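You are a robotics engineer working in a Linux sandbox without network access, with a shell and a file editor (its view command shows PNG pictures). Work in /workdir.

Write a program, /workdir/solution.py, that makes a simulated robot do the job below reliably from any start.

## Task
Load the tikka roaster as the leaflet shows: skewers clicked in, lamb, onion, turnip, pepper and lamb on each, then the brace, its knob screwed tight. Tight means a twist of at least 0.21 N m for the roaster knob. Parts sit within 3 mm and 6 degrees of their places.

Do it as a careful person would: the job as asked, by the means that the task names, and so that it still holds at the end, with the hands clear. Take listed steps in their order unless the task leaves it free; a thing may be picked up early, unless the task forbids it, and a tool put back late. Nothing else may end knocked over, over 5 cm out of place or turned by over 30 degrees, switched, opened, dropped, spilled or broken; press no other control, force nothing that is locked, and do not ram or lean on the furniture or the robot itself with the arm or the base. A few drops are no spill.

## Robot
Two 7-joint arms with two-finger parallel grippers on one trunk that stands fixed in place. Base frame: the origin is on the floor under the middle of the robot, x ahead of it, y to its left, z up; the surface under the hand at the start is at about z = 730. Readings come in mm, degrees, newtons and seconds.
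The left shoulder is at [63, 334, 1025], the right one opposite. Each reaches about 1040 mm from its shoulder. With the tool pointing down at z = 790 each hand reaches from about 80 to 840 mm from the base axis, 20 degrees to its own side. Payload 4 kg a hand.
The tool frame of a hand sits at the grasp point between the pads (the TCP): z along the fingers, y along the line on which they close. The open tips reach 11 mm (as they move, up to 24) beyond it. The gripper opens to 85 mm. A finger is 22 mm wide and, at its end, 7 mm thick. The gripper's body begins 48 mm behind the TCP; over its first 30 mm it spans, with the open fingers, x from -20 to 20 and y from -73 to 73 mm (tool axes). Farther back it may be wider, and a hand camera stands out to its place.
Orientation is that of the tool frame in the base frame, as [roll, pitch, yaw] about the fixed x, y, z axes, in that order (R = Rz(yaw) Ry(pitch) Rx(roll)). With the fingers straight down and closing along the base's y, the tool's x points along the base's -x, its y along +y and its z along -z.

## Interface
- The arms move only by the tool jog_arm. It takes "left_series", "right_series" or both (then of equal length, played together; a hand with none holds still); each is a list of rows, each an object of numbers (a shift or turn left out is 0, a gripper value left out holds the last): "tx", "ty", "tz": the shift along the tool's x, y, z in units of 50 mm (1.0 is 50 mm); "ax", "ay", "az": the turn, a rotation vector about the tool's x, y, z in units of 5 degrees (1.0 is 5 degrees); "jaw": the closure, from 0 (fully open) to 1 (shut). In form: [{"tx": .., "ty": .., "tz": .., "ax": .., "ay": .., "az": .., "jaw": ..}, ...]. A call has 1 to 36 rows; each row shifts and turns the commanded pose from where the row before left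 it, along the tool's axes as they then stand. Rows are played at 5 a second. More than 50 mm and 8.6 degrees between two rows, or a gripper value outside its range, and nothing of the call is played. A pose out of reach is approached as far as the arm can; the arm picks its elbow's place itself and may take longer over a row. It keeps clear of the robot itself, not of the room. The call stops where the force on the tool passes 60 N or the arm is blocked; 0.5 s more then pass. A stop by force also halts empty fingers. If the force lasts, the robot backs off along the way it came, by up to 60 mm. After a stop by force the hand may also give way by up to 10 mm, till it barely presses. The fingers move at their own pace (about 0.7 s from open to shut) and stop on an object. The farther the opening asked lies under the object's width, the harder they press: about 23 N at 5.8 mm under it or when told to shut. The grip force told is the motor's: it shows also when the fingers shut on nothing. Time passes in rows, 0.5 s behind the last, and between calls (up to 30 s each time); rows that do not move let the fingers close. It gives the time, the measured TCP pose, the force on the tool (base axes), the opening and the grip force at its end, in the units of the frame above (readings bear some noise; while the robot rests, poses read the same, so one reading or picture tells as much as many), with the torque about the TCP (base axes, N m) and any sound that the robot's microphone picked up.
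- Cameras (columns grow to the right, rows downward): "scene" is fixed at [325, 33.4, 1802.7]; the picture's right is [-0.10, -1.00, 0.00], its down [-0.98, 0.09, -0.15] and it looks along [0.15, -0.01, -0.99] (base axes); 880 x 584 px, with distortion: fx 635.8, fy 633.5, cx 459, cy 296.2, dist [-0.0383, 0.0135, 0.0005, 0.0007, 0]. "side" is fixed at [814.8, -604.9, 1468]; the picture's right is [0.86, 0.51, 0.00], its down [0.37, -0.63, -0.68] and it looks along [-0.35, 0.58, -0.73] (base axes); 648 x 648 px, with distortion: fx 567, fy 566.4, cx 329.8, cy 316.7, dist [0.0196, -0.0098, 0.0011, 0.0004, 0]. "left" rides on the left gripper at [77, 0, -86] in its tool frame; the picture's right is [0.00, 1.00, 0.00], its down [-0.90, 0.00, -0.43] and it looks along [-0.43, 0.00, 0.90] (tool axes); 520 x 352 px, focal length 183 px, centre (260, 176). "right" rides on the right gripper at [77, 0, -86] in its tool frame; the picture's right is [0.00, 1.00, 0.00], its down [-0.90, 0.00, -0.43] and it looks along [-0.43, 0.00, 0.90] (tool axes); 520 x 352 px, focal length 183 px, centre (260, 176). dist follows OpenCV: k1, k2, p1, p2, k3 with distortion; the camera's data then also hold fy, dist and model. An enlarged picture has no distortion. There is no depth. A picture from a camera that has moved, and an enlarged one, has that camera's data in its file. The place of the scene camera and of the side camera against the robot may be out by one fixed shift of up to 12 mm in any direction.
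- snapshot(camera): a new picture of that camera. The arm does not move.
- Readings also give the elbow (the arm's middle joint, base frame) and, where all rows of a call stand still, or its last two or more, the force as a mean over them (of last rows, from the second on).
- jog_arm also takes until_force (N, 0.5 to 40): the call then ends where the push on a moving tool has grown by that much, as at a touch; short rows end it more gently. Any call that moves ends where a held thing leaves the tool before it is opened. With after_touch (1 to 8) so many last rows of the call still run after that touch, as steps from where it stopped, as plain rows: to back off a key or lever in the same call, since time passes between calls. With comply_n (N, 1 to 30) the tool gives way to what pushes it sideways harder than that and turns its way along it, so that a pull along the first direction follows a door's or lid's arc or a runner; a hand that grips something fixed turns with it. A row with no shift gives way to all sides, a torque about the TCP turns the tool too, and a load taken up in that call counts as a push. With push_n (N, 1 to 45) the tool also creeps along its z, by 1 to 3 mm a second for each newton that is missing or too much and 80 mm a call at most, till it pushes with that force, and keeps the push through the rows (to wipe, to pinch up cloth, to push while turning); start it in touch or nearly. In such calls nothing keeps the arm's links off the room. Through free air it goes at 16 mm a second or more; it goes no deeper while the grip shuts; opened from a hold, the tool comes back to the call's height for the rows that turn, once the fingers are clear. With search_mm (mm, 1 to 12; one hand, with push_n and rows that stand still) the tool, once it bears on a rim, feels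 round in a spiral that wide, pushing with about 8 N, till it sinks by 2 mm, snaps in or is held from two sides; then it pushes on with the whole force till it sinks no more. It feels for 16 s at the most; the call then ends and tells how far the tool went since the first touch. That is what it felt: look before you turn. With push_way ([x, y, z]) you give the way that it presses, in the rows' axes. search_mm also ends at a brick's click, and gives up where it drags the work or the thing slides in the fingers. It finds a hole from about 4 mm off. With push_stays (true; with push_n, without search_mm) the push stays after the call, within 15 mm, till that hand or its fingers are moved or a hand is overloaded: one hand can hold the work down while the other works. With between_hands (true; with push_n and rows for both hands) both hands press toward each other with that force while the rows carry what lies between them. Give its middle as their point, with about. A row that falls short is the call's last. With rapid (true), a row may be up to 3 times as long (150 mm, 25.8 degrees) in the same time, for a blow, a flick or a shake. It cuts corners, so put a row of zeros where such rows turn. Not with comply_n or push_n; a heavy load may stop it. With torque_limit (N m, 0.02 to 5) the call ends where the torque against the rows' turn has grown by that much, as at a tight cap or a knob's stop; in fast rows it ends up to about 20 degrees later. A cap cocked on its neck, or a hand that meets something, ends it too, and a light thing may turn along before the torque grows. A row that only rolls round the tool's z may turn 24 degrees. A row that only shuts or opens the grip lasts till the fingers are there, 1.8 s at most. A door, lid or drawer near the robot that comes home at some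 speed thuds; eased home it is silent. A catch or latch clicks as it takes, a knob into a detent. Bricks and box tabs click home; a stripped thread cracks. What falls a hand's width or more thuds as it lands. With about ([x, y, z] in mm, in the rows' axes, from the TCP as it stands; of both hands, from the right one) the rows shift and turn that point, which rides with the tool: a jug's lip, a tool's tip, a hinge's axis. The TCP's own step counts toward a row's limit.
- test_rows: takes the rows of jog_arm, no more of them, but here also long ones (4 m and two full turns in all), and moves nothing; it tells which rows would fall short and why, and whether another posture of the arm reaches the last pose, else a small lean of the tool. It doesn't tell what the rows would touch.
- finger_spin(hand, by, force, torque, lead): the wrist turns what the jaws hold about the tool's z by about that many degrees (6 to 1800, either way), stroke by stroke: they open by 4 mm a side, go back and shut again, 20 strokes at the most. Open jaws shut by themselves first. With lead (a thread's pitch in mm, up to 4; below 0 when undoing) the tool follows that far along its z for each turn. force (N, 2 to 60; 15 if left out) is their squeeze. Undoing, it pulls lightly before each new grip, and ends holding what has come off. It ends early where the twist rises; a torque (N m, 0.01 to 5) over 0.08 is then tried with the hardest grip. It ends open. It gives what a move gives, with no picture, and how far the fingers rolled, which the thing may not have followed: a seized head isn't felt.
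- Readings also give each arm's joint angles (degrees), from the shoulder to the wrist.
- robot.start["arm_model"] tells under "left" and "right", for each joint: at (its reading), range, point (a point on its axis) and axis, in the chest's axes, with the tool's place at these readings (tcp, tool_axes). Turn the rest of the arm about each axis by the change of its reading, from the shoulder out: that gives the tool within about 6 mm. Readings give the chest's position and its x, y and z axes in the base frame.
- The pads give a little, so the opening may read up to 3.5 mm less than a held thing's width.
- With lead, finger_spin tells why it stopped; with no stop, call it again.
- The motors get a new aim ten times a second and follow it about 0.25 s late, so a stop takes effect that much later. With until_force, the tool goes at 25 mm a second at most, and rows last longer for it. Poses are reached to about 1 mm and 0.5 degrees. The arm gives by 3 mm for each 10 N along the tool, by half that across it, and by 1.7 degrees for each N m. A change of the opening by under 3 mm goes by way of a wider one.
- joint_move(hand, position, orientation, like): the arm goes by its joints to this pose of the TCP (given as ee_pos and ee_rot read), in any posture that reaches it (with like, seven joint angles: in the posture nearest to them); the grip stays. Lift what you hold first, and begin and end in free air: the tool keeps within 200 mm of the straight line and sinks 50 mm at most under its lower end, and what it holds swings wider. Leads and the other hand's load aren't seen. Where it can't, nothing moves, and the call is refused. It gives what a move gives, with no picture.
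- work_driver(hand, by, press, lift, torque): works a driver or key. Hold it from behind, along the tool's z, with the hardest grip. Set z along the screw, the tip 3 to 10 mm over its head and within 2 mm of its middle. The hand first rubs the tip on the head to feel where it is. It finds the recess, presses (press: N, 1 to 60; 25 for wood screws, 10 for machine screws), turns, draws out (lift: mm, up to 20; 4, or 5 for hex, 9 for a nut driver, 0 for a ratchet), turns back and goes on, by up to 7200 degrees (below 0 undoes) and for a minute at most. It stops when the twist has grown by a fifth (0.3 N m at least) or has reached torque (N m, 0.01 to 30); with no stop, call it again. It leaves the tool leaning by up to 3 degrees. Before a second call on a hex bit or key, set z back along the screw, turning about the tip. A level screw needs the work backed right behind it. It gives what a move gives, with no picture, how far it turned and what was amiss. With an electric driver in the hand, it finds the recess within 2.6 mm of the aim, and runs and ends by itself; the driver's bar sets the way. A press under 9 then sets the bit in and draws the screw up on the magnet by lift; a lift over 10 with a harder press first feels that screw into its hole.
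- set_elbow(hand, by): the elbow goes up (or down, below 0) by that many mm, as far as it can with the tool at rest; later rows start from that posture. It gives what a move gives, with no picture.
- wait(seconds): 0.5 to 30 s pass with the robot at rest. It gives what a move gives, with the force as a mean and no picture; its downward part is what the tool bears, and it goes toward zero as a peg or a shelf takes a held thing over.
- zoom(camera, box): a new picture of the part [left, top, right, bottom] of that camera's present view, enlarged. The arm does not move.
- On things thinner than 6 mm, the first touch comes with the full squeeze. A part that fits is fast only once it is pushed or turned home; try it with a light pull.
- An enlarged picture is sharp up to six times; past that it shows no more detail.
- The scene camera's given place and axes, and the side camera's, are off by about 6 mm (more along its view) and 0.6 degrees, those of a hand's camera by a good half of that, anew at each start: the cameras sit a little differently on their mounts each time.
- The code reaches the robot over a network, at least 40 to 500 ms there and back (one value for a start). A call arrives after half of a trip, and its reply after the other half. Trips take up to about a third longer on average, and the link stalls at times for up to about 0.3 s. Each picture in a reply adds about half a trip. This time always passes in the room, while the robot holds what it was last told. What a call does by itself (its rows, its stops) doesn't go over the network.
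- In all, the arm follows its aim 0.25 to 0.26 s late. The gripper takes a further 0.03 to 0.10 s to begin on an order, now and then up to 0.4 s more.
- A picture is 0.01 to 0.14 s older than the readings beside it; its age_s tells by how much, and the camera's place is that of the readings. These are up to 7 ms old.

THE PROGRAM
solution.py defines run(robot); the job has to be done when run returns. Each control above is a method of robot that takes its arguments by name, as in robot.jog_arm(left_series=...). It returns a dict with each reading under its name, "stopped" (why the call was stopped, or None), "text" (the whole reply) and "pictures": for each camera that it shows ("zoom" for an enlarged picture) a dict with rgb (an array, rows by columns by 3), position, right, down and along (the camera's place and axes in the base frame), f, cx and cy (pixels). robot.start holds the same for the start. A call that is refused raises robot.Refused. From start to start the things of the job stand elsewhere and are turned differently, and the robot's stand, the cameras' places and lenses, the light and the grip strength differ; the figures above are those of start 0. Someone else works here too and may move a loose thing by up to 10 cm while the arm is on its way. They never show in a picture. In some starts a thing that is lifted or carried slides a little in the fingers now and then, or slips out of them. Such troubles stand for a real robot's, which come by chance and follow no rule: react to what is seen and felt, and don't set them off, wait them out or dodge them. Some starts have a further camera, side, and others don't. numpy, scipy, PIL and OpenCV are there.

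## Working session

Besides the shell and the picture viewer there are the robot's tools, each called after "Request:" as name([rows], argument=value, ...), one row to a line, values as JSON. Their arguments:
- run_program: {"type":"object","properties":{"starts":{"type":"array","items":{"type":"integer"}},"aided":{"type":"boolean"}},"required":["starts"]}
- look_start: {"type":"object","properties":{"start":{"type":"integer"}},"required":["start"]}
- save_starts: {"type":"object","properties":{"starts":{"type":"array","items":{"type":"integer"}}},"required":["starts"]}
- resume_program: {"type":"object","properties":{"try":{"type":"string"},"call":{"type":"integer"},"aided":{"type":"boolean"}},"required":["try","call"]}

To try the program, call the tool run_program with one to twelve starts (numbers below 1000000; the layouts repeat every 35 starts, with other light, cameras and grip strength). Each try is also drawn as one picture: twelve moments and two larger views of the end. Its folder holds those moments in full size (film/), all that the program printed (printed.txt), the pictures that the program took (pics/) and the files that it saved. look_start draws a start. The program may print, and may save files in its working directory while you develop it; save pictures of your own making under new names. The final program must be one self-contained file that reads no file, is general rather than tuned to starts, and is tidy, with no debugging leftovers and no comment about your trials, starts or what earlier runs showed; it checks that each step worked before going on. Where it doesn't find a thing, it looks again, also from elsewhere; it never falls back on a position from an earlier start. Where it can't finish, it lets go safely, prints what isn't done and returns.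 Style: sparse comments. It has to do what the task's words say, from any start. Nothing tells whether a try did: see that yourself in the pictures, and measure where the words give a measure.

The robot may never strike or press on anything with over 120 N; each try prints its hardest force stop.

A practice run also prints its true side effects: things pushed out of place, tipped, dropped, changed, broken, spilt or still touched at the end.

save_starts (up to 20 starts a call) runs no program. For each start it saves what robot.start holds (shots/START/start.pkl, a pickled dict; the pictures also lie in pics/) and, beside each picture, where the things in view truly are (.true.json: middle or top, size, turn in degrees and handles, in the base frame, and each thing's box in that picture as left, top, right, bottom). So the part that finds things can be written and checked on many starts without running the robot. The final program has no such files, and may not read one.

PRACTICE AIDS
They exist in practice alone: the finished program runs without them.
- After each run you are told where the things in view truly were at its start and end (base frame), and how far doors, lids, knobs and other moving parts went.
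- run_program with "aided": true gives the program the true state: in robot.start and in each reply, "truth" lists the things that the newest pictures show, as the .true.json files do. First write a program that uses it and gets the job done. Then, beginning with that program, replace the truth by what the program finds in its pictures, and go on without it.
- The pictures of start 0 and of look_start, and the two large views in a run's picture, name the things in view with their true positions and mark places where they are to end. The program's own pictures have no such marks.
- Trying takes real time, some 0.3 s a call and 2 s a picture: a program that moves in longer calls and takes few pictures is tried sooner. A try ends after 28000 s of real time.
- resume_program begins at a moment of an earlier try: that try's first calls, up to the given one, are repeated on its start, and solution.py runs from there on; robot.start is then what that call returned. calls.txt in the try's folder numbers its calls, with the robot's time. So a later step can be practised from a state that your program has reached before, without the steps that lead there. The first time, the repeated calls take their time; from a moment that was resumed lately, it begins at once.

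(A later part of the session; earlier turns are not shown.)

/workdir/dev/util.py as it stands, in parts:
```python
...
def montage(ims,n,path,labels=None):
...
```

Request:
run_program(starts=[1000,1001,1002,1003,1004,1005,1006,1007,1008,1009,1010,1011])

```text
start 1000: the program ran to its end; ended at 1446 s after 709 calls; force stops 0; side effects: none; picture: runs/029_start1000/film.png
truly, at the start (base frame, mm): roaster base middle [590.0, 83.0, 815.0], turned -91.0 degrees; pierced lamb piece middle [635.0, 354.0, 743.0], turned -161.0 degrees; pierced lamb piece middle [578.0, 455.0, 743.0], turned -177.0 degrees; pierced lamb piece middle [600.0, 254.0, 752.0], turned 142.0 degrees; pierced onion piece middle [830.0, -254.0, 738.0], turned -119.0 degrees; pierced onion piece middle [491.0, -271.0, 747.0], turned -20.0 degrees; pierced onion piece middle [449.0, -123.0, 745.0], turned 85.0 degrees; pierced turnip piece middle [620.0, -281.0, 749.0], turned 163.0 degrees; pierced turnip piece middle [560.0, -202.0, 749.0], turned 160.0 degrees; pierced turnip piece middle [721.0, -267.0, 740.0], turned 8.0 degrees; pierced pepper piece middle [314.0, 48.0, 737.0], turned -138.0 degrees; pierced pepper piece middle [375.0, -122.0, 737.0], turned -151.0 degrees; pierced pepper piece middle [406.0, -3.0, 737.0], turned -103.0 degrees; pierced lamb piece middle [399.0, 67.0, 743.0], turned 42.0 degrees; pierced lamb piece middle [348.0, 207.0, 743.0], turned 144.0 degrees; pierced lamb piece middle [566.0, 360.0, 752.0], turned 64.0 degrees
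truly, at the end (base frame, mm): roaster base middle [588.0, 81.0, 815.0], turned -93.0 degrees; pierced lamb piece middle [618.0, 129.0, 777.0], turned 13.0 degrees; pierced lamb piece middle [532.0, 84.0, 777.0], turned 103.0 degrees; pierced lamb piece middle [532.0, 83.0, 855.0], turned 117.0 degrees; pierced onion piece middle [614.0, 31.0, 798.0], turned -76.0 degrees; pierced onion piece middle [533.0, 84.0, 798.0], turned -17.0 degrees; pierced onion piece middle [619.0, 128.0, 798.0], turned 162.0 degrees; pierced turnip piece middle [619.0, 129.0, 816.0], turned 157.0 degrees; pierced turnip piece middle [533.0, 83.0, 816.0], turned 160.0 degrees; pierced turnip piece middle [614.0, 31.0, 816.0], turned 59.0 degrees; pierced pepper piece middle [614.0, 32.0, 834.0], turned 174.0 degrees; pierced pepper piece middle [532.0, 84.0, 834.0], turned 160.0 degrees; pierced pepper piece middle [619.0, 127.0, 834.0], turned -104.0 degrees; pierced lamb piece middle [615.0, 32.0, 855.0], turned 0.0 degrees; pierced lamb piece middle [615.0, 31.0, 777.0], turned 57.0 degrees; pierced lamb piece middle [619.0, 128.0, 855.0], turned 22.0 degrees
The skewer didn't go in; looking again.
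The brace didn't go in; looking again.
The roaster is loaded and its knob is tight.

start 1001: the program ran to its end; ended at 1362 s after 684 calls; force stops 0; side effects: none; picture: runs/029_start1001/film.png
truly, at the start (base frame, mm): roaster base middle [561.0, 73.0, 815.0], turned -91.0 degrees; pierced lamb piece middle [612.0, 242.0, 752.0], turned -167.0 degrees; pierced lamb piece middle [715.0, 410.0, 743.0], turned -39.0 degrees; pierced lamb piece middle [814.0, 360.0, 743.0], turned -59.0 degrees; pierced onion piece middle [711.0, 2.0, 738.0], turned 144.0 degrees; pierced onion piece middle [610.0, -189.0, 747.0], turned -12.0 degrees; pierced onion piece middle [543.0, -303.0, 738.0], turned 10.0 degrees; pierced turnip piece middle [620.0, -92.0, 749.0], turned -131.0 degrees; pierced turnip piece middle [339.0, -64.0, 740.0], turned -66.0 degrees; pierced turnip piece middle [385.0, 50.0, 740.0], turned -136.0 degrees; pierced pepper piece middle [402.0, -66.0, 737.0], turned -77.0 degrees; pierced pepper piece middle [403.0, 125.0, 737.0], turned 17.0 degrees; pierced pepper piece middle [497.0, -87.0, 746.0], turned -11.0 degrees; pierced lamb piece middle [426.0, -8.0, 743.0], turned 82.0 degrees; pierced lamb piece middle [362.0, 239.0, 743.0], turned 135.0 degrees; pierced lamb piece middle [485.0, 436.0, 743.0], turned 4.0 degrees
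truly, at the end (base frame, mm): roaster base middle [561.0, 73.0, 815.0], turned -91.0 degrees; pierced lamb piece middle [504.0, 74.0, 855.0], turned -164.0 degrees; pierced lamb piece middle [589.0, 23.0, 777.0], turned -45.0 degrees; pierced lamb piece middle [504.0, 75.0, 777.0], turned -76.0 degrees; pierced onion piece middle [589.0, 25.0, 798.0], turned 121.0 degrees; pierced onion piece middle [505.0, 74.0, 798.0], turned 15.0 degrees; pierced onion piece middle [590.0, 121.0, 798.0], turned 15.0 degrees; pierced turnip piece middle [589.0, 25.0, 816.0], turned -152.0 degrees; pierced turnip piece middle [590.0, 122.0, 816.0], turned -3.0 degrees; pierced turnip piece middle [506.0, 74.0, 816.0], turned -75.0 degrees; pierced pepper piece middle [589.0, 24.0, 834.0], turned -63.0 degrees; pierced pepper piece middle [505.0, 75.0, 834.0], turned 45.0 degrees; pierced pepper piece middle [590.0, 122.0, 834.0], turned 14.0 degrees; pierced lamb piece middle [588.0, 24.0, 855.0], turned 168.0 degrees; pierced lamb piece middle [589.0, 121.0, 855.0], turned 167.0 degrees; pierced lamb piece middle [590.0, 122.0, 777.0], turned -168.0 degrees
The roaster is loaded and its knob is tight.

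start 1002: the program ran to its end; ended at 3151 s after 1455 calls; force stops 0; side effects: none; picture: runs/029_start1002/film.png
truly, at the start (base frame, mm): roaster base middle [570.0, 80.0, 815.0], turned -90.0 degrees; pierced lamb piece middle [401.0, 285.0, 743.0], turned -111.0 degrees; pierced lamb piece middle [371.0, 78.0, 743.0], turned -46.0 degrees; pierced lamb piece middle [812.0, 249.0, 743.0], turned -89.0 degrees; pierced onion piece middle [686.0, -281.0, 738.0], turned 134.0 degrees; pierced onion piece middle [535.0, -237.0, 747.0], turned -93.0 degrees; pierced onion piece middle [463.0, -46.0, 745.0], turned 165.0 degrees; pierced turnip piece middle [559.0, -296.0, 740.0], turned -77.0 degrees; pierced turnip piece middle [461.0, -302.0, 740.0], turned 2.0 degrees; pierced turnip piece middle [276.0, -200.0, 740.0], turned -131.0 degrees; pierced pepper piece middle [738.0, 47.0, 737.0], turned 24.0 degrees; pierced pepper piece middle [382.0, -123.0, 737.0], turned -36.0 degrees; pierced pepper piece middle [356.0, 13.0, 737.0], turned -20.0 degrees; pierced lamb piece middle [621.0, 196.0, 748.0], turned -45.0 degrees; pierced lamb piece middle [441.0, 429.0, 743.0], turned -94.0 degrees; pierced lamb piece middle [645.0, 325.0, 747.0], turned 63.0 degrees
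truly, at the end (base frame, mm): roaster base middle [570.0, 80.0, 815.0], turned -90.0 degrees; pierced lamb piece middle [401.0, 285.0, 743.0], turned -111.0 degrees; pierced lamb piece middle [371.0, 78.0, 743.0], turned -46.0 degrees; pierced lamb piece middle [812.0, 249.0, 743.0], turned -89.0 degrees; pierced onion piece middle [686.0, -281.0, 738.0], turned 134.0 degrees; pierced onion piece middle [534.0, -235.0, 747.0], turned -93.0 degrees; pierced onion piece middle [463.0, -42.0, 745.0], turned 169.0 degrees; pierced turnip piece middle [559.0, -296.0, 740.0], turned -77.0 degrees; pierced turnip piece middle [461.0, -302.0, 740.0], turned 2.0 degrees; pierced turnip piece middle [276.0, -200.0, 740.0], turned -131.0 degrees; pierced pepper piece middle [738.0, 47.0, 737.0], turned 24.0 degrees; pierced pepper piece middle [382.0, -123.0, 737.0], turned -36.0 degrees; pierced pepper piece middle [356.0, 13.0, 737.0], turned -20.0 degrees; pierced lamb piece middle [621.0, 196.0, 748.0], turned -45.0 degrees; pierced lamb piece middle [441.0, 429.0, 743.0], turned -94.0 degrees; pierced lamb piece middle [645.0, 325.0, 747.0], turned 63.0 degrees
Trying again: the skewer left the fingers.
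Trying again: the skewer left the fingers.
Trying again: this skewer stood in a socket and only had to be clicked in.
Trying again: the skewer isn't where it was seen.
Trying again: the skewer isn't where it was seen.
Trying again: the skewer isn't where it was seen.
Trying again: there is no safe grip on the skewer.
Trying again: the fingers missed the skewer.
Trying again: the fingers missed the skewer.
Trying again: the skewer isn't where it was seen.
Trying again: the skewer isn't where it was seen.
Trying again: there is no safe grip on the skewer.
Trying again: the fingers missed the skewer.
Stopped: the next skewer couldn't be fitted.
Not done: skewer, lamb, lamb, lamb, onion, onion, onion, turnip, turnip, turnip, pepper, pepper, pepper, lamb, lamb, lamb, brace, knob

start 1003: the program ran to its end; ended at 1308 s after 703 calls; force stops 0; side effects: none; picture: runs/029_start1003/film.png
truly, at the start (base frame, mm): roaster base middle [570.0, 75.0, 815.0], turned -93.0 degrees; pierced lamb piece middle [396.0, 334.0, 743.0], turned -89.0 degrees; pierced lamb piece middle [550.0, 361.0, 752.0], turned -178.0 degrees; pierced lamb piece middle [872.0, 295.0, 743.0], turned -43.0 degrees; pierced onion piece middle [769.0, -260.0, 738.0], turned 73.0 degrees; pierced onion piece middle [658.0, -213.0, 747.0], turned 65.0 degrees; pierced onion piece middle [402.0, 39.0, 738.0], turned 5.0 degrees; pierced turnip piece middle [415.0, 156.0, 740.0], turned 150.0 degrees; pierced turnip piece middle [537.0, -112.0, 749.0], turned 36.0 degrees; pierced turnip piece middle [729.0, 56.0, 740.0], turned -137.0 degrees; pierced pepper piece middle [523.0, -299.0, 737.0], turned -41.0 degrees; pierced pepper piece middle [284.0, -178.0, 737.0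], turned -38.0 degrees; pierced pepper piece middle [401.0, -50.0, 737.0], turned 94.0 degrees; pierced lamb piece middle [708.0, -9.0, 743.0], turned 171.0 degrees; pierced lamb piece middle [640.0, 383.0, 747.0], turned -176.0 degrees; pierced lamb piece middle [386.0, 99.0, 743.0], turned -76.0 degrees
truly, at the end (base frame, mm): roaster base middle [570.0, 75.0, 815.0], turned -93.0 degrees; pierced lamb piece middle [595.0, 25.0, 777.0], turned -136.0 degrees; pierced lamb piece middle [596.0, 27.0, 855.0], turned 119.0 degrees; pierced lamb piece middle [515.0, 78.0, 777.0], turned 13.0 degrees; pierced onion piece middle [513.0, 78.0, 798.0], turned 102.0 degrees; pierced onion piece middle [597.0, 25.0, 798.0], turned 132.0 degrees; pierced onion piece middle [600.0, 123.0, 798.0], turned -17.0 degrees; pierced turnip piece middle [601.0, 123.0, 816.0], turned 132.0 degrees; pierced turnip piece middle [513.0, 78.0, 816.0], turned -17.0 degrees; pierced turnip piece middle [597.0, 26.0, 816.0], turned -122.0 degrees; pierced pepper piece middle [596.0, 25.0, 834.0], turned -12.0 degrees; pierced pepper piece middle [600.0, 122.0, 834.0], turned -106.0 degrees; pierced pepper piece middle [514.0, 77.0, 834.0], turned -18.0 degrees; pierced lamb piece middle [600.0, 122.0, 855.0], turned 179.0 degrees; pierced lamb piece middle [600.0, 122.0, 777.0], turned 101.0 degrees; pierced lamb piece middle [514.0, 78.0, 855.0], turned 27.0 degrees
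The roaster is loaded and its knob is tight.

start 1004: the program ran to its end; ended at 1322 s after 673 calls; force stops 0; side effects: none; picture: runs/029_start1004/film.png
truly, at the start (base frame, mm): roaster base middle [571.0, 72.0, 815.0], turned -85.0 degrees; pierced lamb piece middle [502.0, 236.0, 752.0], turned -24.0 degrees; pierced lamb piece middle [611.0, 355.0, 752.0], turned 36.0 degrees; pierced lamb piece middle [371.0, 124.0, 743.0], turned 57.0 degrees; pierced onion piece middle [535.0, -235.0, 747.0], turned 98.0 degrees; pierced onion piece middle [594.0, -162.0, 747.0], turned -178.0 degrees; pierced onion piece middle [627.0, -72.0, 747.0], turned 180.0 degrees; pierced turnip piece middle [654.0, -275.0, 740.0], turned -89.0 degrees; pierced turnip piece middle [386.0, -68.0, 740.0], turned 103.0 degrees; pierced turnip piece middle [740.0, 85.0, 740.0], turned -10.0 degrees; pierced pepper piece middle [561.0, -298.0, 737.0], turned -56.0 degrees; pierced pepper piece middle [399.0, -250.0, 737.0], turned 148.0 degrees; pierced pepper piece middle [375.0, 30.0, 737.0], turned -39.0 degrees; pierced lamb piece middle [598.0, 443.0, 743.0], turned 105.0 degrees; pierced lamb piece middle [301.0, 324.0, 743.0], turned -55.0 degrees; pierced lamb piece middle [383.0, 314.0, 743.0], turned 86.0 degrees
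truly, at the end (base frame, mm): roaster base middle [571.0, 73.0, 815.0], turned -85.0 degrees; pierced lamb piece middle [516.0, 68.0, 855.0], turned -52.0 degrees; pierced lamb piece middle [595.0, 122.0, 777.0], turned -71.0 degrees; pierced lamb piece middle [603.0, 26.0, 855.0], turned 65.0 degrees; pierced onion piece middle [596.0, 123.0, 798.0], turned 110.0 degrees; pierced onion piece middle [516.0, 68.0, 798.0], turned -160.0 degrees; pierced onion piece middle [604.0, 27.0, 798.0], turned -175.0 degrees; pierced turnip piece middle [605.0, 27.0, 816.0], turned -84.0 degrees; pierced turnip piece middle [595.0, 124.0, 816.0], turned 83.0 degrees; pierced turnip piece middle [515.0, 67.0, 816.0], turned 8.0 degrees; pierced pepper piece middle [515.0, 68.0, 834.0], turned 8.0 degrees; pierced pepper piece middle [603.0, 25.0, 834.0], turned -121.0 degrees; pierced pepper piece middle [594.0, 123.0, 834.0], turned -45.0 degrees; pierced lamb piece middle [515.0, 68.0, 777.0], turned 17.0 degrees; pierced lamb piece middle [604.0, 26.0, 777.0], turned -128.0 degrees; pierced lamb piece middle [596.0, 124.0, 855.0], turned 29.0 degrees
The roaster is loaded and its knob is tight.

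start 1005: the program ran to its end; ended at 1410 s after 697 calls; force stops 0; side effects: none; picture: runs/029_start1005/film.png
truly, at the start (base frame, mm): roaster base middle [569.0, 80.0, 815.0], turned -87.0 degrees; pierced lamb piece middle [536.0, 392.0, 752.0], turned -26.0 degrees; pierced lamb piece middle [431.0, 287.0, 752.0], turned -31.0 degrees; pierced lamb piece middle [368.0, 27.0, 743.0], turned 30.0 degrees; pierced onion piece middle [776.0, -271.0, 738.0], turned 66.0 degrees; pierced onion piece middle [497.0, -166.0, 747.0], turned -170.0 degrees; pierced onion piece middle [317.0, -168.0, 738.0], turned -114.0 degrees; pierced turnip piece middle [494.0, -308.0, 740.0], turned -9.0 degrees; pierced turnip piece middle [734.0, 20.0, 740.0], turned -9.0 degrees; pierced turnip piece middle [545.0, -112.0, 749.0], turned -54.0 degrees; pierced pepper piece middle [415.0, 100.0, 737.0], turned -166.0 degrees; pierced pepper piece middle [410.0, -40.0, 737.0], turned 108.0 degrees; pierced pepper piece middle [297.0, -88.0, 737.0], turned -120.0 degrees; pierced lamb piece middle [626.0, 235.0, 743.0], turned -77.0 degrees; pierced lamb piece middle [699.0, 421.0, 743.0], turned -101.0 degrees; pierced lamb piece middle [881.0, 291.0, 743.0], turned -92.0 degrees
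truly, at the end (base frame, mm): roaster base middle [569.0, 80.0, 815.0], turned -87.0 degrees; pierced lamb piece middle [599.0, 31.0, 777.0], turned -42.0 degrees; pierced lamb piece middle [513.0, 77.0, 855.0], turned -44.0 degrees; pierced lamb piece middle [594.0, 129.0, 855.0], turned 81.0 degrees; pierced onion piece middle [513.0, 78.0, 798.0], turned 92.0 degrees; pierced onion piece middle [595.0, 130.0, 798.0], turned -162.0 degrees; pierced onion piece middle [600.0, 32.0, 798.0], turned -161.0 degrees; pierced turnip piece middle [599.0, 33.0, 816.0], turned 20.0 degrees; pierced turnip piece middle [594.0, 129.0, 816.0], turned -12.0 degrees; pierced turnip piece middle [513.0, 77.0, 816.0], turned -99.0 degrees; pierced pepper piece middle [513.0, 77.0, 834.0], turned -176.0 degrees; pierced pepper piece middle [595.0, 130.0, 834.0], turned 77.0 degrees; pierced pepper piece middle [599.0, 32.0, 834.0], turned -177.0 degrees; pierced lamb piece middle [600.0, 32.0, 855.0], turned -88.0 degrees; pierced lamb piece middle [513.0, 76.0, 777.0], turned -161.0 degrees; pierced lamb piece middle [595.0, 128.0, 777.0], turned -145.0 degrees
Trying again: the knob isn't where it was seen.
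The roaster is loaded and its knob is tight.

start 1006: the program ran to its end; ended at 1324 s after 679 calls; force stops 0; side effects: none; picture: runs/029_start1006/film.png
truly, at the start (base frame, mm): roaster base middle [545.0, 83.0, 815.0], turned 84.0 degrees; pierced lamb piece middle [732.0, 444.0, 743.0], turned -56.0 degrees; pierced lamb piece middle [309.0, 172.0, 743.0], turned -73.0 degrees; pierced lamb piece middle [510.0, 243.0, 752.0], turned 168.0 degrees; pierced onion piece middle [378.0, -5.0, 738.0], turned -3.0 degrees; pierced onion piece middle [711.0, 109.0, 738.0], turned 87.0 degrees; pierced onion piece middle [389.0, -85.0, 738.0], turned -44.0 degrees; pierced turnip piece middle [880.0, -254.0, 740.0], turned -108.0 degrees; pierced turnip piece middle [385.0, 60.0, 740.0], turned 24.0 degrees; pierced turnip piece middle [705.0, -10.0, 740.0], turned 15.0 degrees; pierced pepper piece middle [497.0, -223.0, 746.0], turned 176.0 degrees; pierced pepper piece middle [555.0, -297.0, 737.0], turned 69.0 degrees; pierced pepper piece middle [407.0, -163.0, 737.0], turned -76.0 degrees; pierced lamb piece middle [573.0, 443.0, 743.0], turned -177.0 degrees; pierced lamb piece middle [577.0, 300.0, 752.0], turned 83.0 degrees; pierced lamb piece middle [331.0, 305.0, 743.0], turned -46.0 degrees
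truly, at the end (base frame, mm): roaster base middle [544.0, 83.0, 815.0], turned 84.0 degrees; pierced lamb piece middle [511.0, 37.0, 777.0], turned -80.0 degrees; pierced lamb piece middle [522.0, 134.0, 855.0], turned -94.0 degrees; pierced lamb piece middle [600.0, 77.0, 855.0], turned 159.0 degrees; pierced onion piece middle [510.0, 37.0, 798.0], turned 24.0 degrees; pierced onion piece middle [600.0, 77.0, 798.0], turned 100.0 degrees; pierced onion piece middle [520.0, 134.0, 798.0], turned 10.0 degrees; pierced turnip piece middle [600.0, 78.0, 816.0], turned -55.0 degrees; pierced turnip piece middle [521.0, 133.0, 816.0], turned 7.0 degrees; pierced turnip piece middle [513.0, 38.0, 816.0], turned 24.0 degrees; pierced pepper piece middle [512.0, 37.0, 834.0], turned -99.0 degrees; pierced pepper piece middle [600.0, 77.0, 834.0], turned 112.0 degrees; pierced pepper piece middle [522.0, 134.0, 834.0], turned 10.0 degrees; pierced lamb piece middle [520.0, 134.0, 777.0], turned 100.0 degrees; pierced lamb piece middle [600.0, 78.0, 777.0], turned 29.0 degrees; pierced lamb piece middle [511.0, 37.0, 855.0], turned -155.0 degrees
The roaster is loaded and its knob is tight.

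start 1007: the program ran to its end; ended at 1347 s after 687 calls; force stops 0; side effects: none; picture: runs/029_start1007/film.png
truly, at the start (base frame, mm): roaster base middle [570.0, 80.0, 815.0], turned -90.0 degrees; pierced lamb piece middle [358.0, 279.0, 743.0], turned -174.0 degrees; pierced lamb piece middle [639.0, 341.0, 743.0], turned -4.0 degrees; pierced lamb piece middle [512.0, 438.0, 743.0], turned 178.0 degrees; pierced onion piece middle [637.0, -164.0, 747.0], turned -151.0 degrees; pierced onion piece middle [730.0, 37.0, 738.0], turned 62.0 degrees; pierced onion piece middle [472.0, -301.0, 738.0], turned -23.0 degrees; pierced turnip piece middle [724.0, -234.0, 740.0], turned 141.0 degrees; pierced turnip piece middle [416.0, -271.0, 740.0], turned 89.0 degrees; pierced turnip piece middle [862.0, -240.0, 740.0], turned 17.0 degrees; pierced pepper piece middle [497.0, -223.0, 746.0], turned 176.0 degrees; pierced pepper piece middle [390.0, 21.0, 737.0], turned -36.0 degrees; pierced pepper piece middle [373.0, 202.0, 737.0], turned 77.0 degrees; pierced lamb piece middle [388.0, 395.0, 743.0], turned 151.0 degrees; pierced lamb piece middle [470.0, 267.0, 752.0], turned 15.0 degrees; pierced lamb piece middle [644.0, 225.0, 747.0], turned 35.0 degrees
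truly, at the end (base frame, mm): roaster base middle [570.0, 80.0, 815.0], turned -90.0 degrees; pierced lamb piece middle [514.0, 81.0, 855.0], turned 136.0 degrees; pierced lamb piece middle [599.0, 129.0, 855.0], turned -77.0 degrees; pierced lamb piece middle [513.0, 81.0, 777.0], turned 104.0 degrees; pierced onion piece middle [514.0, 82.0, 798.0], turned -105.0 degrees; pierced onion piece middle [598.0, 128.0, 798.0], turned 75.0 degrees; pierced onion piece middle [598.0, 31.0, 798.0], turned -73.0 degrees; pierced turnip piece middle [514.0, 81.0, 816.0], turned 163.0 degrees; pierced turnip piece middle [599.0, 129.0, 816.0], turned 77.0 degrees; pierced turnip piece middle [597.0, 31.0, 816.0], turned 57.0 degrees; pierced pepper piece middle [598.0, 31.0, 834.0], turned 179.0 degrees; pierced pepper piece middle [598.0, 129.0, 834.0], turned -47.0 degrees; pierced pepper piece middle [513.0, 81.0, 834.0], turned 59.0 degrees; pierced lamb piece middle [599.0, 129.0, 777.0], turned -74.0 degrees; pierced lamb piece middle [598.0, 32.0, 855.0], turned 17.0 degrees; pierced lamb piece middle [599.0, 31.0, 777.0], turned -149.0 degrees
The roaster is loaded and its knob is tight.

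start 1008: the program ran to its end; ended at 1417 s after 698 calls; force stops 0; side effects: none; picture: runs/029_start1008/film.png
truly, at the start (base frame, mm): roaster base middle [569.0, 87.0, 815.0], turned -87.0 degrees; pierced lamb piece middle [577.0, 439.0, 743.0], turned -82.0 degrees; pierced lamb piece middle [393.0, 264.0, 743.0], turned 177.0 degrees; pierced lamb piece middle [588.0, 329.0, 752.0], turned 74.0 degrees; pierced onion piece middle [476.0, -269.0, 747.0], turned -1.0 degrees; pierced onion piece middle [406.0, -253.0, 744.0], turned -44.0 degrees; pierced onion piece middle [611.0, -129.0, 747.0], turned -11.0 degrees; pierced turnip piece middle [691.0, -278.0, 740.0], turned 31.0 degrees; pierced turnip piece middle [730.0, -48.0, 740.0], turned -101.0 degrees; pierced turnip piece middle [405.0, 101.0, 740.0], turned -110.0 degrees; pierced pepper piece middle [364.0, -11.0, 737.0], turned 57.0 degrees; pierced pepper piece middle [463.0, -174.0, 746.0], turned -97.0 degrees; pierced pepper piece middle [473.0, -107.0, 746.0], turned -20.0 degrees; pierced lamb piece middle [328.0, 331.0, 743.0], turned -69.0 degrees; pierced lamb piece middle [535.0, 233.0, 752.0], turned 68.0 degrees; pierced lamb piece middle [325.0, 252.0, 743.0], turned -46.0 degrees
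truly, at the end (base frame, mm): roaster base middle [569.0, 87.0, 815.0], turned -87.0 degrees; pierced lamb piece middle [514.0, 84.0, 777.0], turned -159.0 degrees; pierced lamb piece middle [594.0, 137.0, 855.0], turned 124.0 degrees; pierced lamb piece middle [599.0, 41.0, 777.0], turned 48.0 degrees; pierced onion piece middle [514.0, 83.0, 798.0], turned -11.0 degrees; pierced onion piece middle [599.0, 40.0, 798.0], turned -87.0 degrees; pierced onion piece middle [595.0, 136.0, 798.0], turned -3.0 degrees; pierced turnip piece middle [599.0, 41.0, 816.0], turned 83.0 degrees; pierced turnip piece middle [594.0, 136.0, 816.0], turned -98.0 degrees; pierced turnip piece middle [514.0, 83.0, 816.0], turned -134.0 degrees; pierced pepper piece middle [600.0, 41.0, 834.0], turned 2.0 degrees; pierced pepper piece middle [596.0, 137.0, 834.0], turned -102.0 degrees; pierced pepper piece middle [514.0, 85.0, 834.0], turned -103.0 degrees; pierced lamb piece middle [594.0, 137.0, 777.0], turned -134.0 degrees; pierced lamb piece middle [513.0, 83.0, 855.0], turned 51.0 degrees; pierced lamb piece middle [600.0, 39.0, 855.0], turned -116.0 degrees
The roaster is loaded and its knob is tight.

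start 1009: the program ran to its end; ended at 1602 s after 864 calls; force stops 0; side effects: none; picture: runs/029_start1009/film.png
truly, at the start (base frame, mm): roaster base middle [566.0, 75.0, 815.0], turned -89.0 degrees; pierced lamb piece middle [565.0, 357.0, 752.0], turned 11.0 degrees; pierced lamb piece middle [508.0, 293.0, 752.0], turned -166.0 degrees; pierced lamb piece middle [848.0, 331.0, 743.0], turned 155.0 degrees; pierced onion piece middle [387.0, -280.0, 738.0], turned 91.0 degrees; pierced onion piece middle [346.0, -59.0, 738.0], turned -141.0 degrees; pierced onion piece middle [709.0, 42.0, 738.0], turned -84.0 degrees; pierced turnip piece middle [516.0, -58.0, 749.0], turned -106.0 degrees; pierced turnip piece middle [422.0, -22.0, 740.0], turned 0.0 degrees; pierced turnip piece middle [412.0, -74.0, 740.0], turned 1.0 degrees; pierced pepper piece middle [755.0, -270.0, 737.0], turned 102.0 degrees; pierced pepper piece middle [558.0, -293.0, 737.0], turned -47.0 degrees; pierced pepper piece middle [359.0, 62.0, 737.0], turned -96.0 degrees; pierced lamb piece middle [416.0, 339.0, 743.0], turned 23.0 degrees; pierced lamb piece middle [722.0, 429.0, 743.0], turned 34.0 degrees; pierced lamb piece middle [363.0, 186.0, 743.0], turned 158.0 degrees
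truly, at the end (base frame, mm): roaster base middle [566.0, 74.0, 815.0], turned -90.0 degrees; pierced lamb piece middle [510.0, 74.0, 855.0], turned -57.0 degrees; pierced lamb piece middle [593.0, 26.0, 777.0], turned 137.0 degrees; pierced lamb piece middle [593.0, 123.0, 777.0], turned 105.0 degrees; pierced onion piece middle [594.0, 27.0, 798.0], turned 91.0 degrees; pierced onion piece middle [510.0, 75.0, 798.0], turned 166.0 degrees; pierced onion piece middle [594.0, 122.0, 798.0], turned -60.0 degrees; pierced turnip piece middle [510.0, 73.0, 816.0], turned -121.0 degrees; pierced turnip piece middle [593.0, 26.0, 816.0], turned -15.0 degrees; pierced turnip piece middle [595.0, 124.0, 816.0], turned -15.0 degrees; pierced pepper piece middle [594.0, 26.0, 834.0], turned 151.0 degrees; pierced pepper piece middle [594.0, 123.0, 834.0], turned -20.0 degrees; pierced pepper piece middle [509.0, 75.0, 834.0], turned 166.0 degrees; pierced lamb piece middle [594.0, 122.0, 855.0], turned -58.0 degrees; pierced lamb piece middle [510.0, 75.0, 777.0], turned 16.0 degrees; pierced lamb piece middle [594.0, 26.0, 855.0], turned 136.0 degrees
The skewer didn't go in; looking again.
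The skewer didn't go in; looking again.
The skewer didn't go in; looking again.
The skewer didn't go in; looking again.
The skewer didn't go in; looking again.
The skewer didn't go in; looking again.
The skewer didn't go in; looking again.
Trying again: the skewer couldn't be fitted from this grip.
Trying again: the skewer isn't where it was seen.
The roaster is loaded and its knob is tight.

start 1010: the program ran to its end; ended at 1488 s after 698 calls; force stops 0; side effects: none; picture: runs/029_start1010/film.png
truly, at the start (base frame, mm): roaster base middle [570.0, 80.0, 815.0], turned -90.0 degrees; pierced lamb piece middle [488.0, 391.0, 752.0], turned -64.0 degrees; pierced lamb piece middle [551.0, 457.0, 743.0], turned -62.0 degrees; pierced lamb piece middle [395.0, 136.0, 743.0], turned 15.0 degrees; pierced onion piece middle [681.0, -290.0, 738.0], turned -44.0 degrees; pierced onion piece middle [565.0, -155.0, 747.0], turned 177.0 degrees; pierced onion piece middle [370.0, -43.0, 738.0], turned 178.0 degrees; pierced turnip piece middle [667.0, -154.0, 749.0], turned 36.0 degrees; pierced turnip piece middle [717.0, 19.0, 740.0], turned 26.0 degrees; pierced turnip piece middle [679.0, -56.0, 746.0], turned 133.0 degrees; pierced pepper piece middle [309.0, -230.0, 737.0], turned -117.0 degrees; pierced pepper piece middle [497.0, -155.0, 746.0], turned -88.0 degrees; pierced pepper piece middle [292.0, -93.0, 737.0], turned -142.0 degrees; pierced lamb piece middle [304.0, 136.0, 743.0], turned 92.0 degrees; pierced lamb piece middle [630.0, 367.0, 752.0], turned -78.0 degrees; pierced lamb piece middle [286.0, 235.0, 743.0], turned 99.0 degrees
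truly, at the end (base frame, mm): roaster base middle [570.0, 80.0, 815.0], turned -90.0 degrees; pierced lamb piece middle [513.0, 80.0, 777.0], turned -166.0 degrees; pierced lamb piece middle [598.0, 128.0, 777.0], turned 133.0 degrees; pierced lamb piece middle [599.0, 128.0, 855.0], turned -10.0 degrees; pierced onion piece middle [599.0, 31.0, 798.0], turned -15.0 degrees; pierced onion piece middle [514.0, 80.0, 798.0], turned 165.0 degrees; pierced onion piece middle [599.0, 129.0, 798.0], turned 92.0 degrees; pierced turnip piece middle [514.0, 80.0, 816.0], turned 75.0 degrees; pierced turnip piece middle [598.0, 130.0, 816.0], turned 60.0 degrees; pierced turnip piece middle [598.0, 31.0, 816.0], turned 164.0 degrees; pierced pepper piece middle [598.0, 32.0, 834.0], turned -167.0 degrees; pierced pepper piece middle [598.0, 128.0, 834.0], turned -104.0 degrees; pierced pepper piece middle [513.0, 81.0, 834.0], turned 60.0 degrees; pierced lamb piece middle [513.0, 81.0, 855.0], turned -164.0 degrees; pierced lamb piece middle [597.0, 33.0, 777.0], turned -159.0 degrees; pierced lamb piece middle [598.0, 33.0, 855.0], turned 180.0 degrees
The brace didn't go in; looking again.
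The roaster is loaded and its knob is tight.

start 1011: the program ran to its end; ended at 1506 s after 811 calls; force stops 0; side effects: none; picture: runs/029_start1011/film.png
truly, at the start (base frame, mm): roaster base middle [571.0, 198.0, 815.0], turned -90.0 degrees; pierced lamb piece middle [794.0, 400.0, 743.0], turned 176.0 degrees; pierced lamb piece middle [302.0, 345.0, 743.0], turned 171.0 degrees; pierced lamb piece middle [380.0, 265.0, 743.0], turned 103.0 degrees; pierced onion piece middle [373.0, -170.0, 738.0], turned -64.0 degrees; pierced onion piece middle [523.0, 9.0, 747.0], turned 20.0 degrees; pierced onion piece middle [559.0, -199.0, 738.0], turned 99.0 degrees; pierced turnip piece middle [409.0, 131.0, 740.0], turned 133.0 degrees; pierced turnip piece middle [646.0, -77.0, 749.0], turned 139.0 degrees; pierced turnip piece middle [731.0, 145.0, 740.0], turned 95.0 degrees; pierced pepper piece middle [497.0, -123.0, 746.0], turned 176.0 degrees; pierced pepper piece middle [306.0, -37.0, 737.0], turned -166.0 degrees; pierced pepper piece middle [723.0, 72.0, 737.0], turned -35.0 degrees; pierced lamb piece middle [403.0, 328.0, 743.0], turned -110.0 degrees; pierced lamb piece middle [799.0, 481.0, 743.0], turned 176.0 degrees; pierced lamb piece middle [664.0, 522.0, 743.0], turned -86.0 degrees
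truly, at the end (base frame, mm): roaster base middle [571.0, 198.0, 815.0], turned -90.0 degrees; pierced lamb piece middle [514.0, 197.0, 777.0], turned 106.0 degrees; pierced lamb piece middle [599.0, 246.0, 855.0], turned 47.0 degrees; pierced lamb piece middle [515.0, 197.0, 855.0], turned 60.0 degrees; pierced onion piece middle [599.0, 149.0, 798.0], turned 3.0 degrees; pierced onion piece middle [598.0, 248.0, 798.0], turned 15.0 degrees; pierced onion piece middle [515.0, 199.0, 798.0], turned 106.0 degrees; pierced turnip piece middle [600.0, 150.0, 816.0], turned -178.0 degrees; pierced turnip piece middle [515.0, 199.0, 816.0], turned -179.0 degrees; pierced turnip piece middle [599.0, 247.0, 816.0], turned 118.0 degrees; pierced pepper piece middle [600.0, 150.0, 834.0], turned -178.0 degrees; pierced pepper piece middle [515.0, 197.0, 834.0], turned -75.0 degrees; pierced pepper piece middle [598.0, 247.0, 834.0], turned -31.0 degrees; pierced lamb piece middle [599.0, 150.0, 855.0], turned -88.0 degrees; pierced lamb piece middle [598.0, 246.0, 777.0], turned 107.0 degrees; pierced lamb piece middle [600.0, 150.0, 777.0], turned -132.0 degrees
Trying again: the turnip isn't where it was seen.
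Trying again: the turnip isn't where it was seen.
Trying again: the turnip isn't where it was seen.
The roaster is loaded and its knob is tight.
```

```bash
cd /workdir; ls runs/029_start1002 runs/029_start1002/film; head -c 600 runs/029_start1002/calls.txt; grep -c . runs/029_start1002/calls.txt; grep finger_spin runs/029_start10*/calls.txt | cut -c1-200 | head -5
```

```text
runs/029_start1002:
calls.txt
film
film.png
pics
printed.txt
solution.py

runs/029_start1002/film:
00_0s.png
01_55s.png
02_125s.png
03_233s.png
04_401s.png
05_683s.png
06_1015s.png
07_1290s.png
08_1609s.png
09_2141s.png
10_2636s.png
11_3151s.png
1 8.9 s joint_move
2 9.8 s jog_arm
3 10.0 s snapshot
4 10.3 s zoom
5 10.6 s zoom
6 12.9 s joint_move
7 13.8 s jog_arm
8 14.0 s snapshot
9 14.3 s zoom
10 14.6 s zoom
11 18.6 s joint_move
12 19.5 s jog_arm
13 27.8 s joint_move
14 28.7 s jog_arm
15 28.9 s snapshot
16 29.2 s zoom
17 29.5 s zoom
18 31.7 s joint_move
19 32.6 s jog_arm
20 32.8 s snapshot
21 33.1 s zoom
22 33.4 s zoom
23 39.5 s joint_move
24 40.5 s jog_arm
25 40.6 s zoom
26 44.4 s joint_move
27 45.2 s jog_arm
28 45.4 s zoom
29 48.5 s joint_move
30 49.5 s jog_arm
31 49.6 s zoom
32 54.9 s joint_move
33 55.8 s jog_arm
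34 56.0 s zoom
35 61455
runs/029_start1000/calls.txt:702 1317.9 s finger_spin
runs/029_start1000/calls.txt:703 1378.1 s finger_spin
runs/029_start1000/calls.txt:704 1432.3 s finger_spin
runs/029_start1001/calls.txt:677 1222.1 s finger_spin
runs/029_start1001/calls.txt:678 1283.2 s finger_spin
```

View /workdir/runs/029_start1002/film.png

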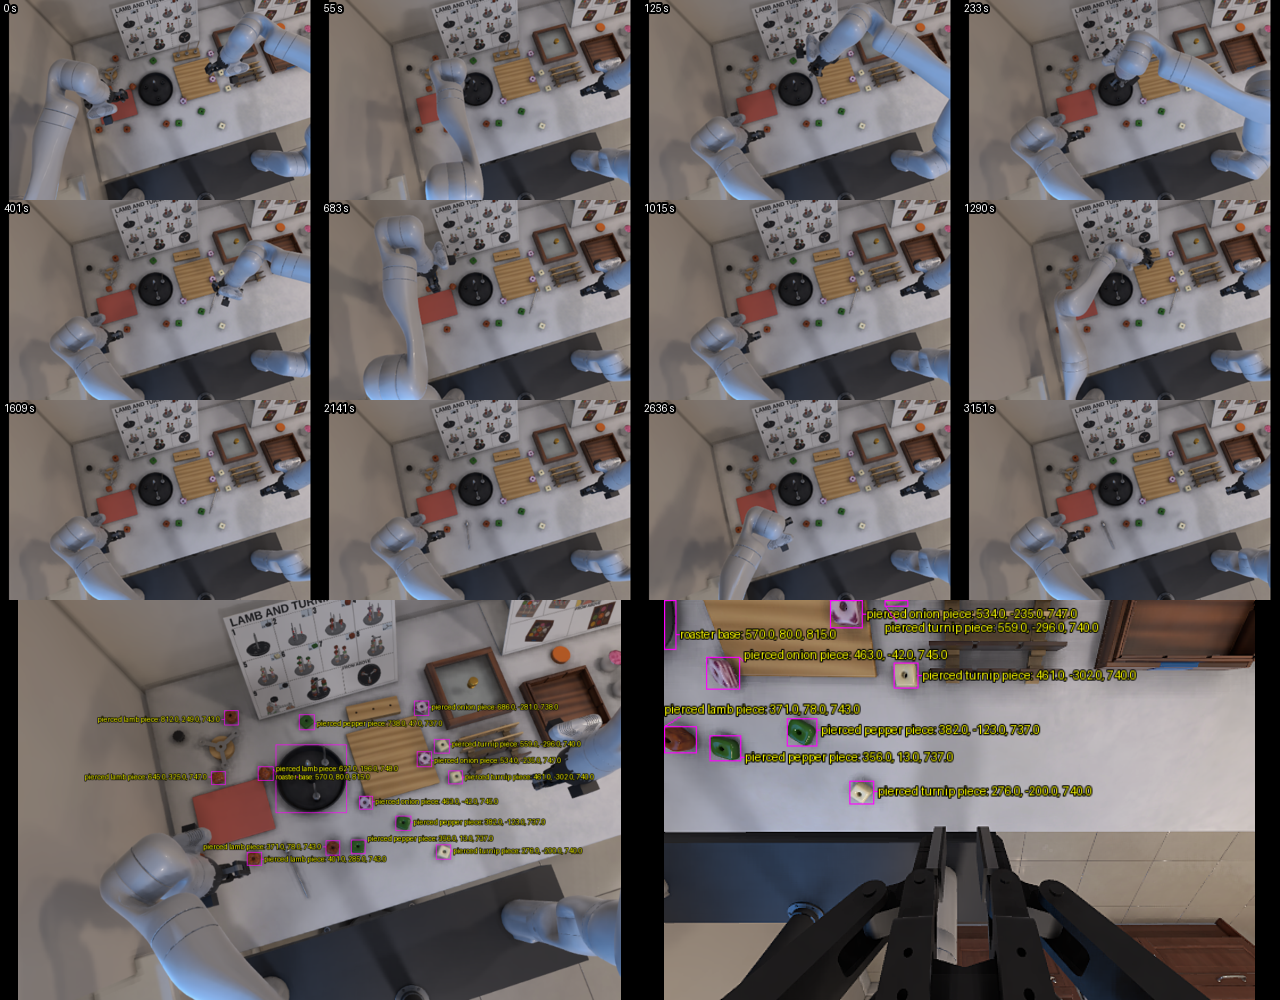

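```bash
cd /workdir/runs/029_start1002; ls pics | wc -l; ls pics | sort -n | tail -4; cat pics/$(ls pics | sort -n | grep json | tail -1); echo; awk '{n[$4]++; if($4=="zoom"||$4=="snapshot"){p++; printf "%s%d", ($4=="zoom"?"z":"s"),p; printf " "} else if ($4=="joint_move") printf "|"; if(NR%60==0) printf "\n[%d s] ",$2}' calls.txt | tr -s '|' | cut -c1-200
```

```text
1208
1511_zoom.json
1511_zoom.png
1514_zoom.json
1514_zoom.png
{"position": [580.1, -21.9, 889.0], "right": [0.0075, -0.9846, 0.1747], "down": [-0.894, 0.0716, 0.4423], "along": [-0.448, -0.1596, -0.8797], "f": 278.5, "cx": 258.5, "cy": 207.2, "age_s": 0.037}
|s1 z2 z3 |s4 z5 z6 |s7 z8 z9 |s10 z11 z12 |z13 |z14 |z15 |z16 |z17 |z18 |z19 |z20 |z21 s22 z23 z24 
[117 s] z25 z26 z27 z28 s29 z30 z31 |z32 |z33 |z34 |z35 |z36 s37 z38 z39 z40 
[232 s] |z41 |z42 z43 |z44 |z45 s46 z47 z48 |z49 s50 z51 |z52 z53 |z54 |
[381 s] |s55 z56 z57 s58 z59 z60 |s61 z62 z63 |s64 z65 z66 |s67 z68 z69 |s70 z71 z72 |s73 z74 z75 |s76 z77 z78 |z79 
[505 s] |z80 |z81 |z82 |s83 z84 z85 s86 z87 z88 |s89 z90 z91 s92 z93 z94 |z95 s96 z97 |z98 |z99 |z100 |z101 |s102 z103 z104 |s105 z106 z107 |
[641 s] s108 z109 z110 |s111 z112 z113 |z114 s115 z116 z117 |s118 z119 z120 |s121 z122 z123 |s124 z125 z126 |s127 z128 z129 |z130 |z131 |z132 
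[771 s] |z133 |s134 z135 z136 |s137 z138 z139 |s140 z141 z142 |s143 z144 z145 |z146 |z147 |z148 |z149 |s150 z151 z152 s153 z154 z155 |s156 z157 z158 |s159 z160 z161 |
[900 s] |s162 z163 z164 |s165 z166 z167 |s168 z169 z170 |s171 z172 z173 |z174 s175 z176 |z177 |z178 |z179 |z180 |z181 |s182 z183 z184 s185 
[1059 s] z186 z187 |s188 z189 z190 |s191 z192 z193 |z194 s195 z196 |s197 z198 z199 |s200 z201 z202 |s203 z204 z205 |s206 z207 z208 |s209 z210 z211 s212 z213 z214 |s215 
[1185 s] z216 z217 s218 z219 z220 |z221 s222 z223 z224 |s225 z226 z227 |s228 z229 z230 |s231 z232 z233 |s234 z235 z236 |s237 z238 z239 |s240 
[1358 s] z241 z242 |s243 z244 z245 |s246 z247 z248 |z249 s250 z251 z252 |s253 z254 z255 |s256 z257 z258 |s259 z260 z261 |s262 z263 z264 |s265 z266 
[1492 s] z267 s268 z269 z270 |s271 z272 z273 s274 z275 z276 |s277 z278 z279 |s280 z281 z282 |s283 z284 z285 |s286 z287 z288 |z289 |z290 |z291 |z292 |s293 z294 z295 s296 
[1603 s] z297 z298 |s299 z300 z301 |s302 z303 z304 |z305 s306 z307 z308 z309 |z310 |s311 z312 z313 |s314 z315 z316 |
[1745 s] s317 z318 z319 |s320 z321 z322 |z323 s324 z325 z326 z327 |z328 |s329 z330 z331 s332 z333 z334 |s335 
[1875 s] z336 z337 s338 z339 z340 |s341 z342 z343 |s344 z345 z346 |s347 z348 z349 |s350 z351 z352 |z353 |z354 |z355 |z356 |s357 z358 z359 s360 z361 z362 |s363 z364 z365 |
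[1990 s] s366 z367 z368 |z369 s370 z371 |z372 z373 |z374 |s375 z376 z377 |s378 z379 z380 |s381 z382 z383 |s384 z385 
[2118 s] z386 |s387 z388 z389 s390 z391 z392 |s393 z394 z395 |s396 z397 z398 |z399 |z400 |z401 |z402 |s403 z404 z405 |s406 z407 z408 |s409 z410 z411 |s412 z413 z414 |
[2254 s] |s415 z416 z417 |s418 z419 z420 |s421 z422 z423 |s424 z425 z426 |z427 s428 z429 |s430 z431 z432 |s433 z434 z435 |s436 z437 z438 |s439 z440 z441 |z442 |z443 
[2350 s] |z444 |z445 |s446 z447 z448 s449 z450 z451 |s452 z453 z454 s455 z456 z457 |z458 s459 z460 z461 z462 |z463 |
[2495 s] |s464 z465 z466 |s467 z468 z469 |s470 z471 z472 |s473 z474 z475 |s476 z477 z478 |s479 z480 z481 |s482 z483 z484 |s485 z486 z487 |z488 s489 z490 |z491 
[2616 s] z492 |z493 |s494 z495 z496 |s497 z498 z499 |s500 z501 z502 |s503 z504 z505 |z506 s507 z508 |z509 |z510 |
[2751 s] z511 |z512 |z513 |s514 z515 z516 s517 z518 z519 |s520 z521 z522 s523 z524 z525 |z526 |z527 |z528 |z529 |s530 z531 z532 |s533 z534 z535 |s536 z537 z538 |
[2860 s] s539 z540 z541 |s542 z543 z544 |s545 z546 z547 |s548 z549 z550 |s551 z552 z553 |z554 s555 z556 |s557 z558 z559 |s560 z561 z562 |s563 z564 z565 |s566 z567 z568 |
[2972 s] s569 z570 z571 s572 z573 z574 |s575 z576 z577 |s578 z579 z580 |s581 z582 z583 |s584 z585 z586 |s587 z588 z589 |s590 z591 z592 |z593 |z594 |z595 |z596 |z597 
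[3095 s] s598 z599 z600 |
```

```bash
cd /workdir/dev; cat > s38.py <<'E'
import cv2,glob,os,sys,numpy as np
from util import montage
ims=[]
for a in sys.argv[3:]:
    n,p=a.split(':')
    f=sorted([f for f in glob.glob('/workdir/runs/%s/pics/*.png'%n.replace('_','_start')) if '/000_' not in f],key=lambda f:int(os.path.basename(f).split('_')[0]))
    for i in map(int,p.split(',')):
        im=cv2.imread(f[i-1])[...,::-1]; im=np.uint8(255*(im/255.)**0.8); w=int(sys.argv[2]); im=cv2.resize(im,(w,w*352//520),interpolation=cv2.INTER_AREA); cv2.putText(im,str(i),(2,14),0,.5,(255,255,0)); ims.append(im)
montage(ims,int(sys.argv[1]),'/workdir/v/a.png')
E
python s38.py 5 312 029_1002:95,97,116,176,177,224,252,308,309,310,325,326,327,328,371,372,373,374,429,461,462,463,491,492,493
```

```text
(no output)
```

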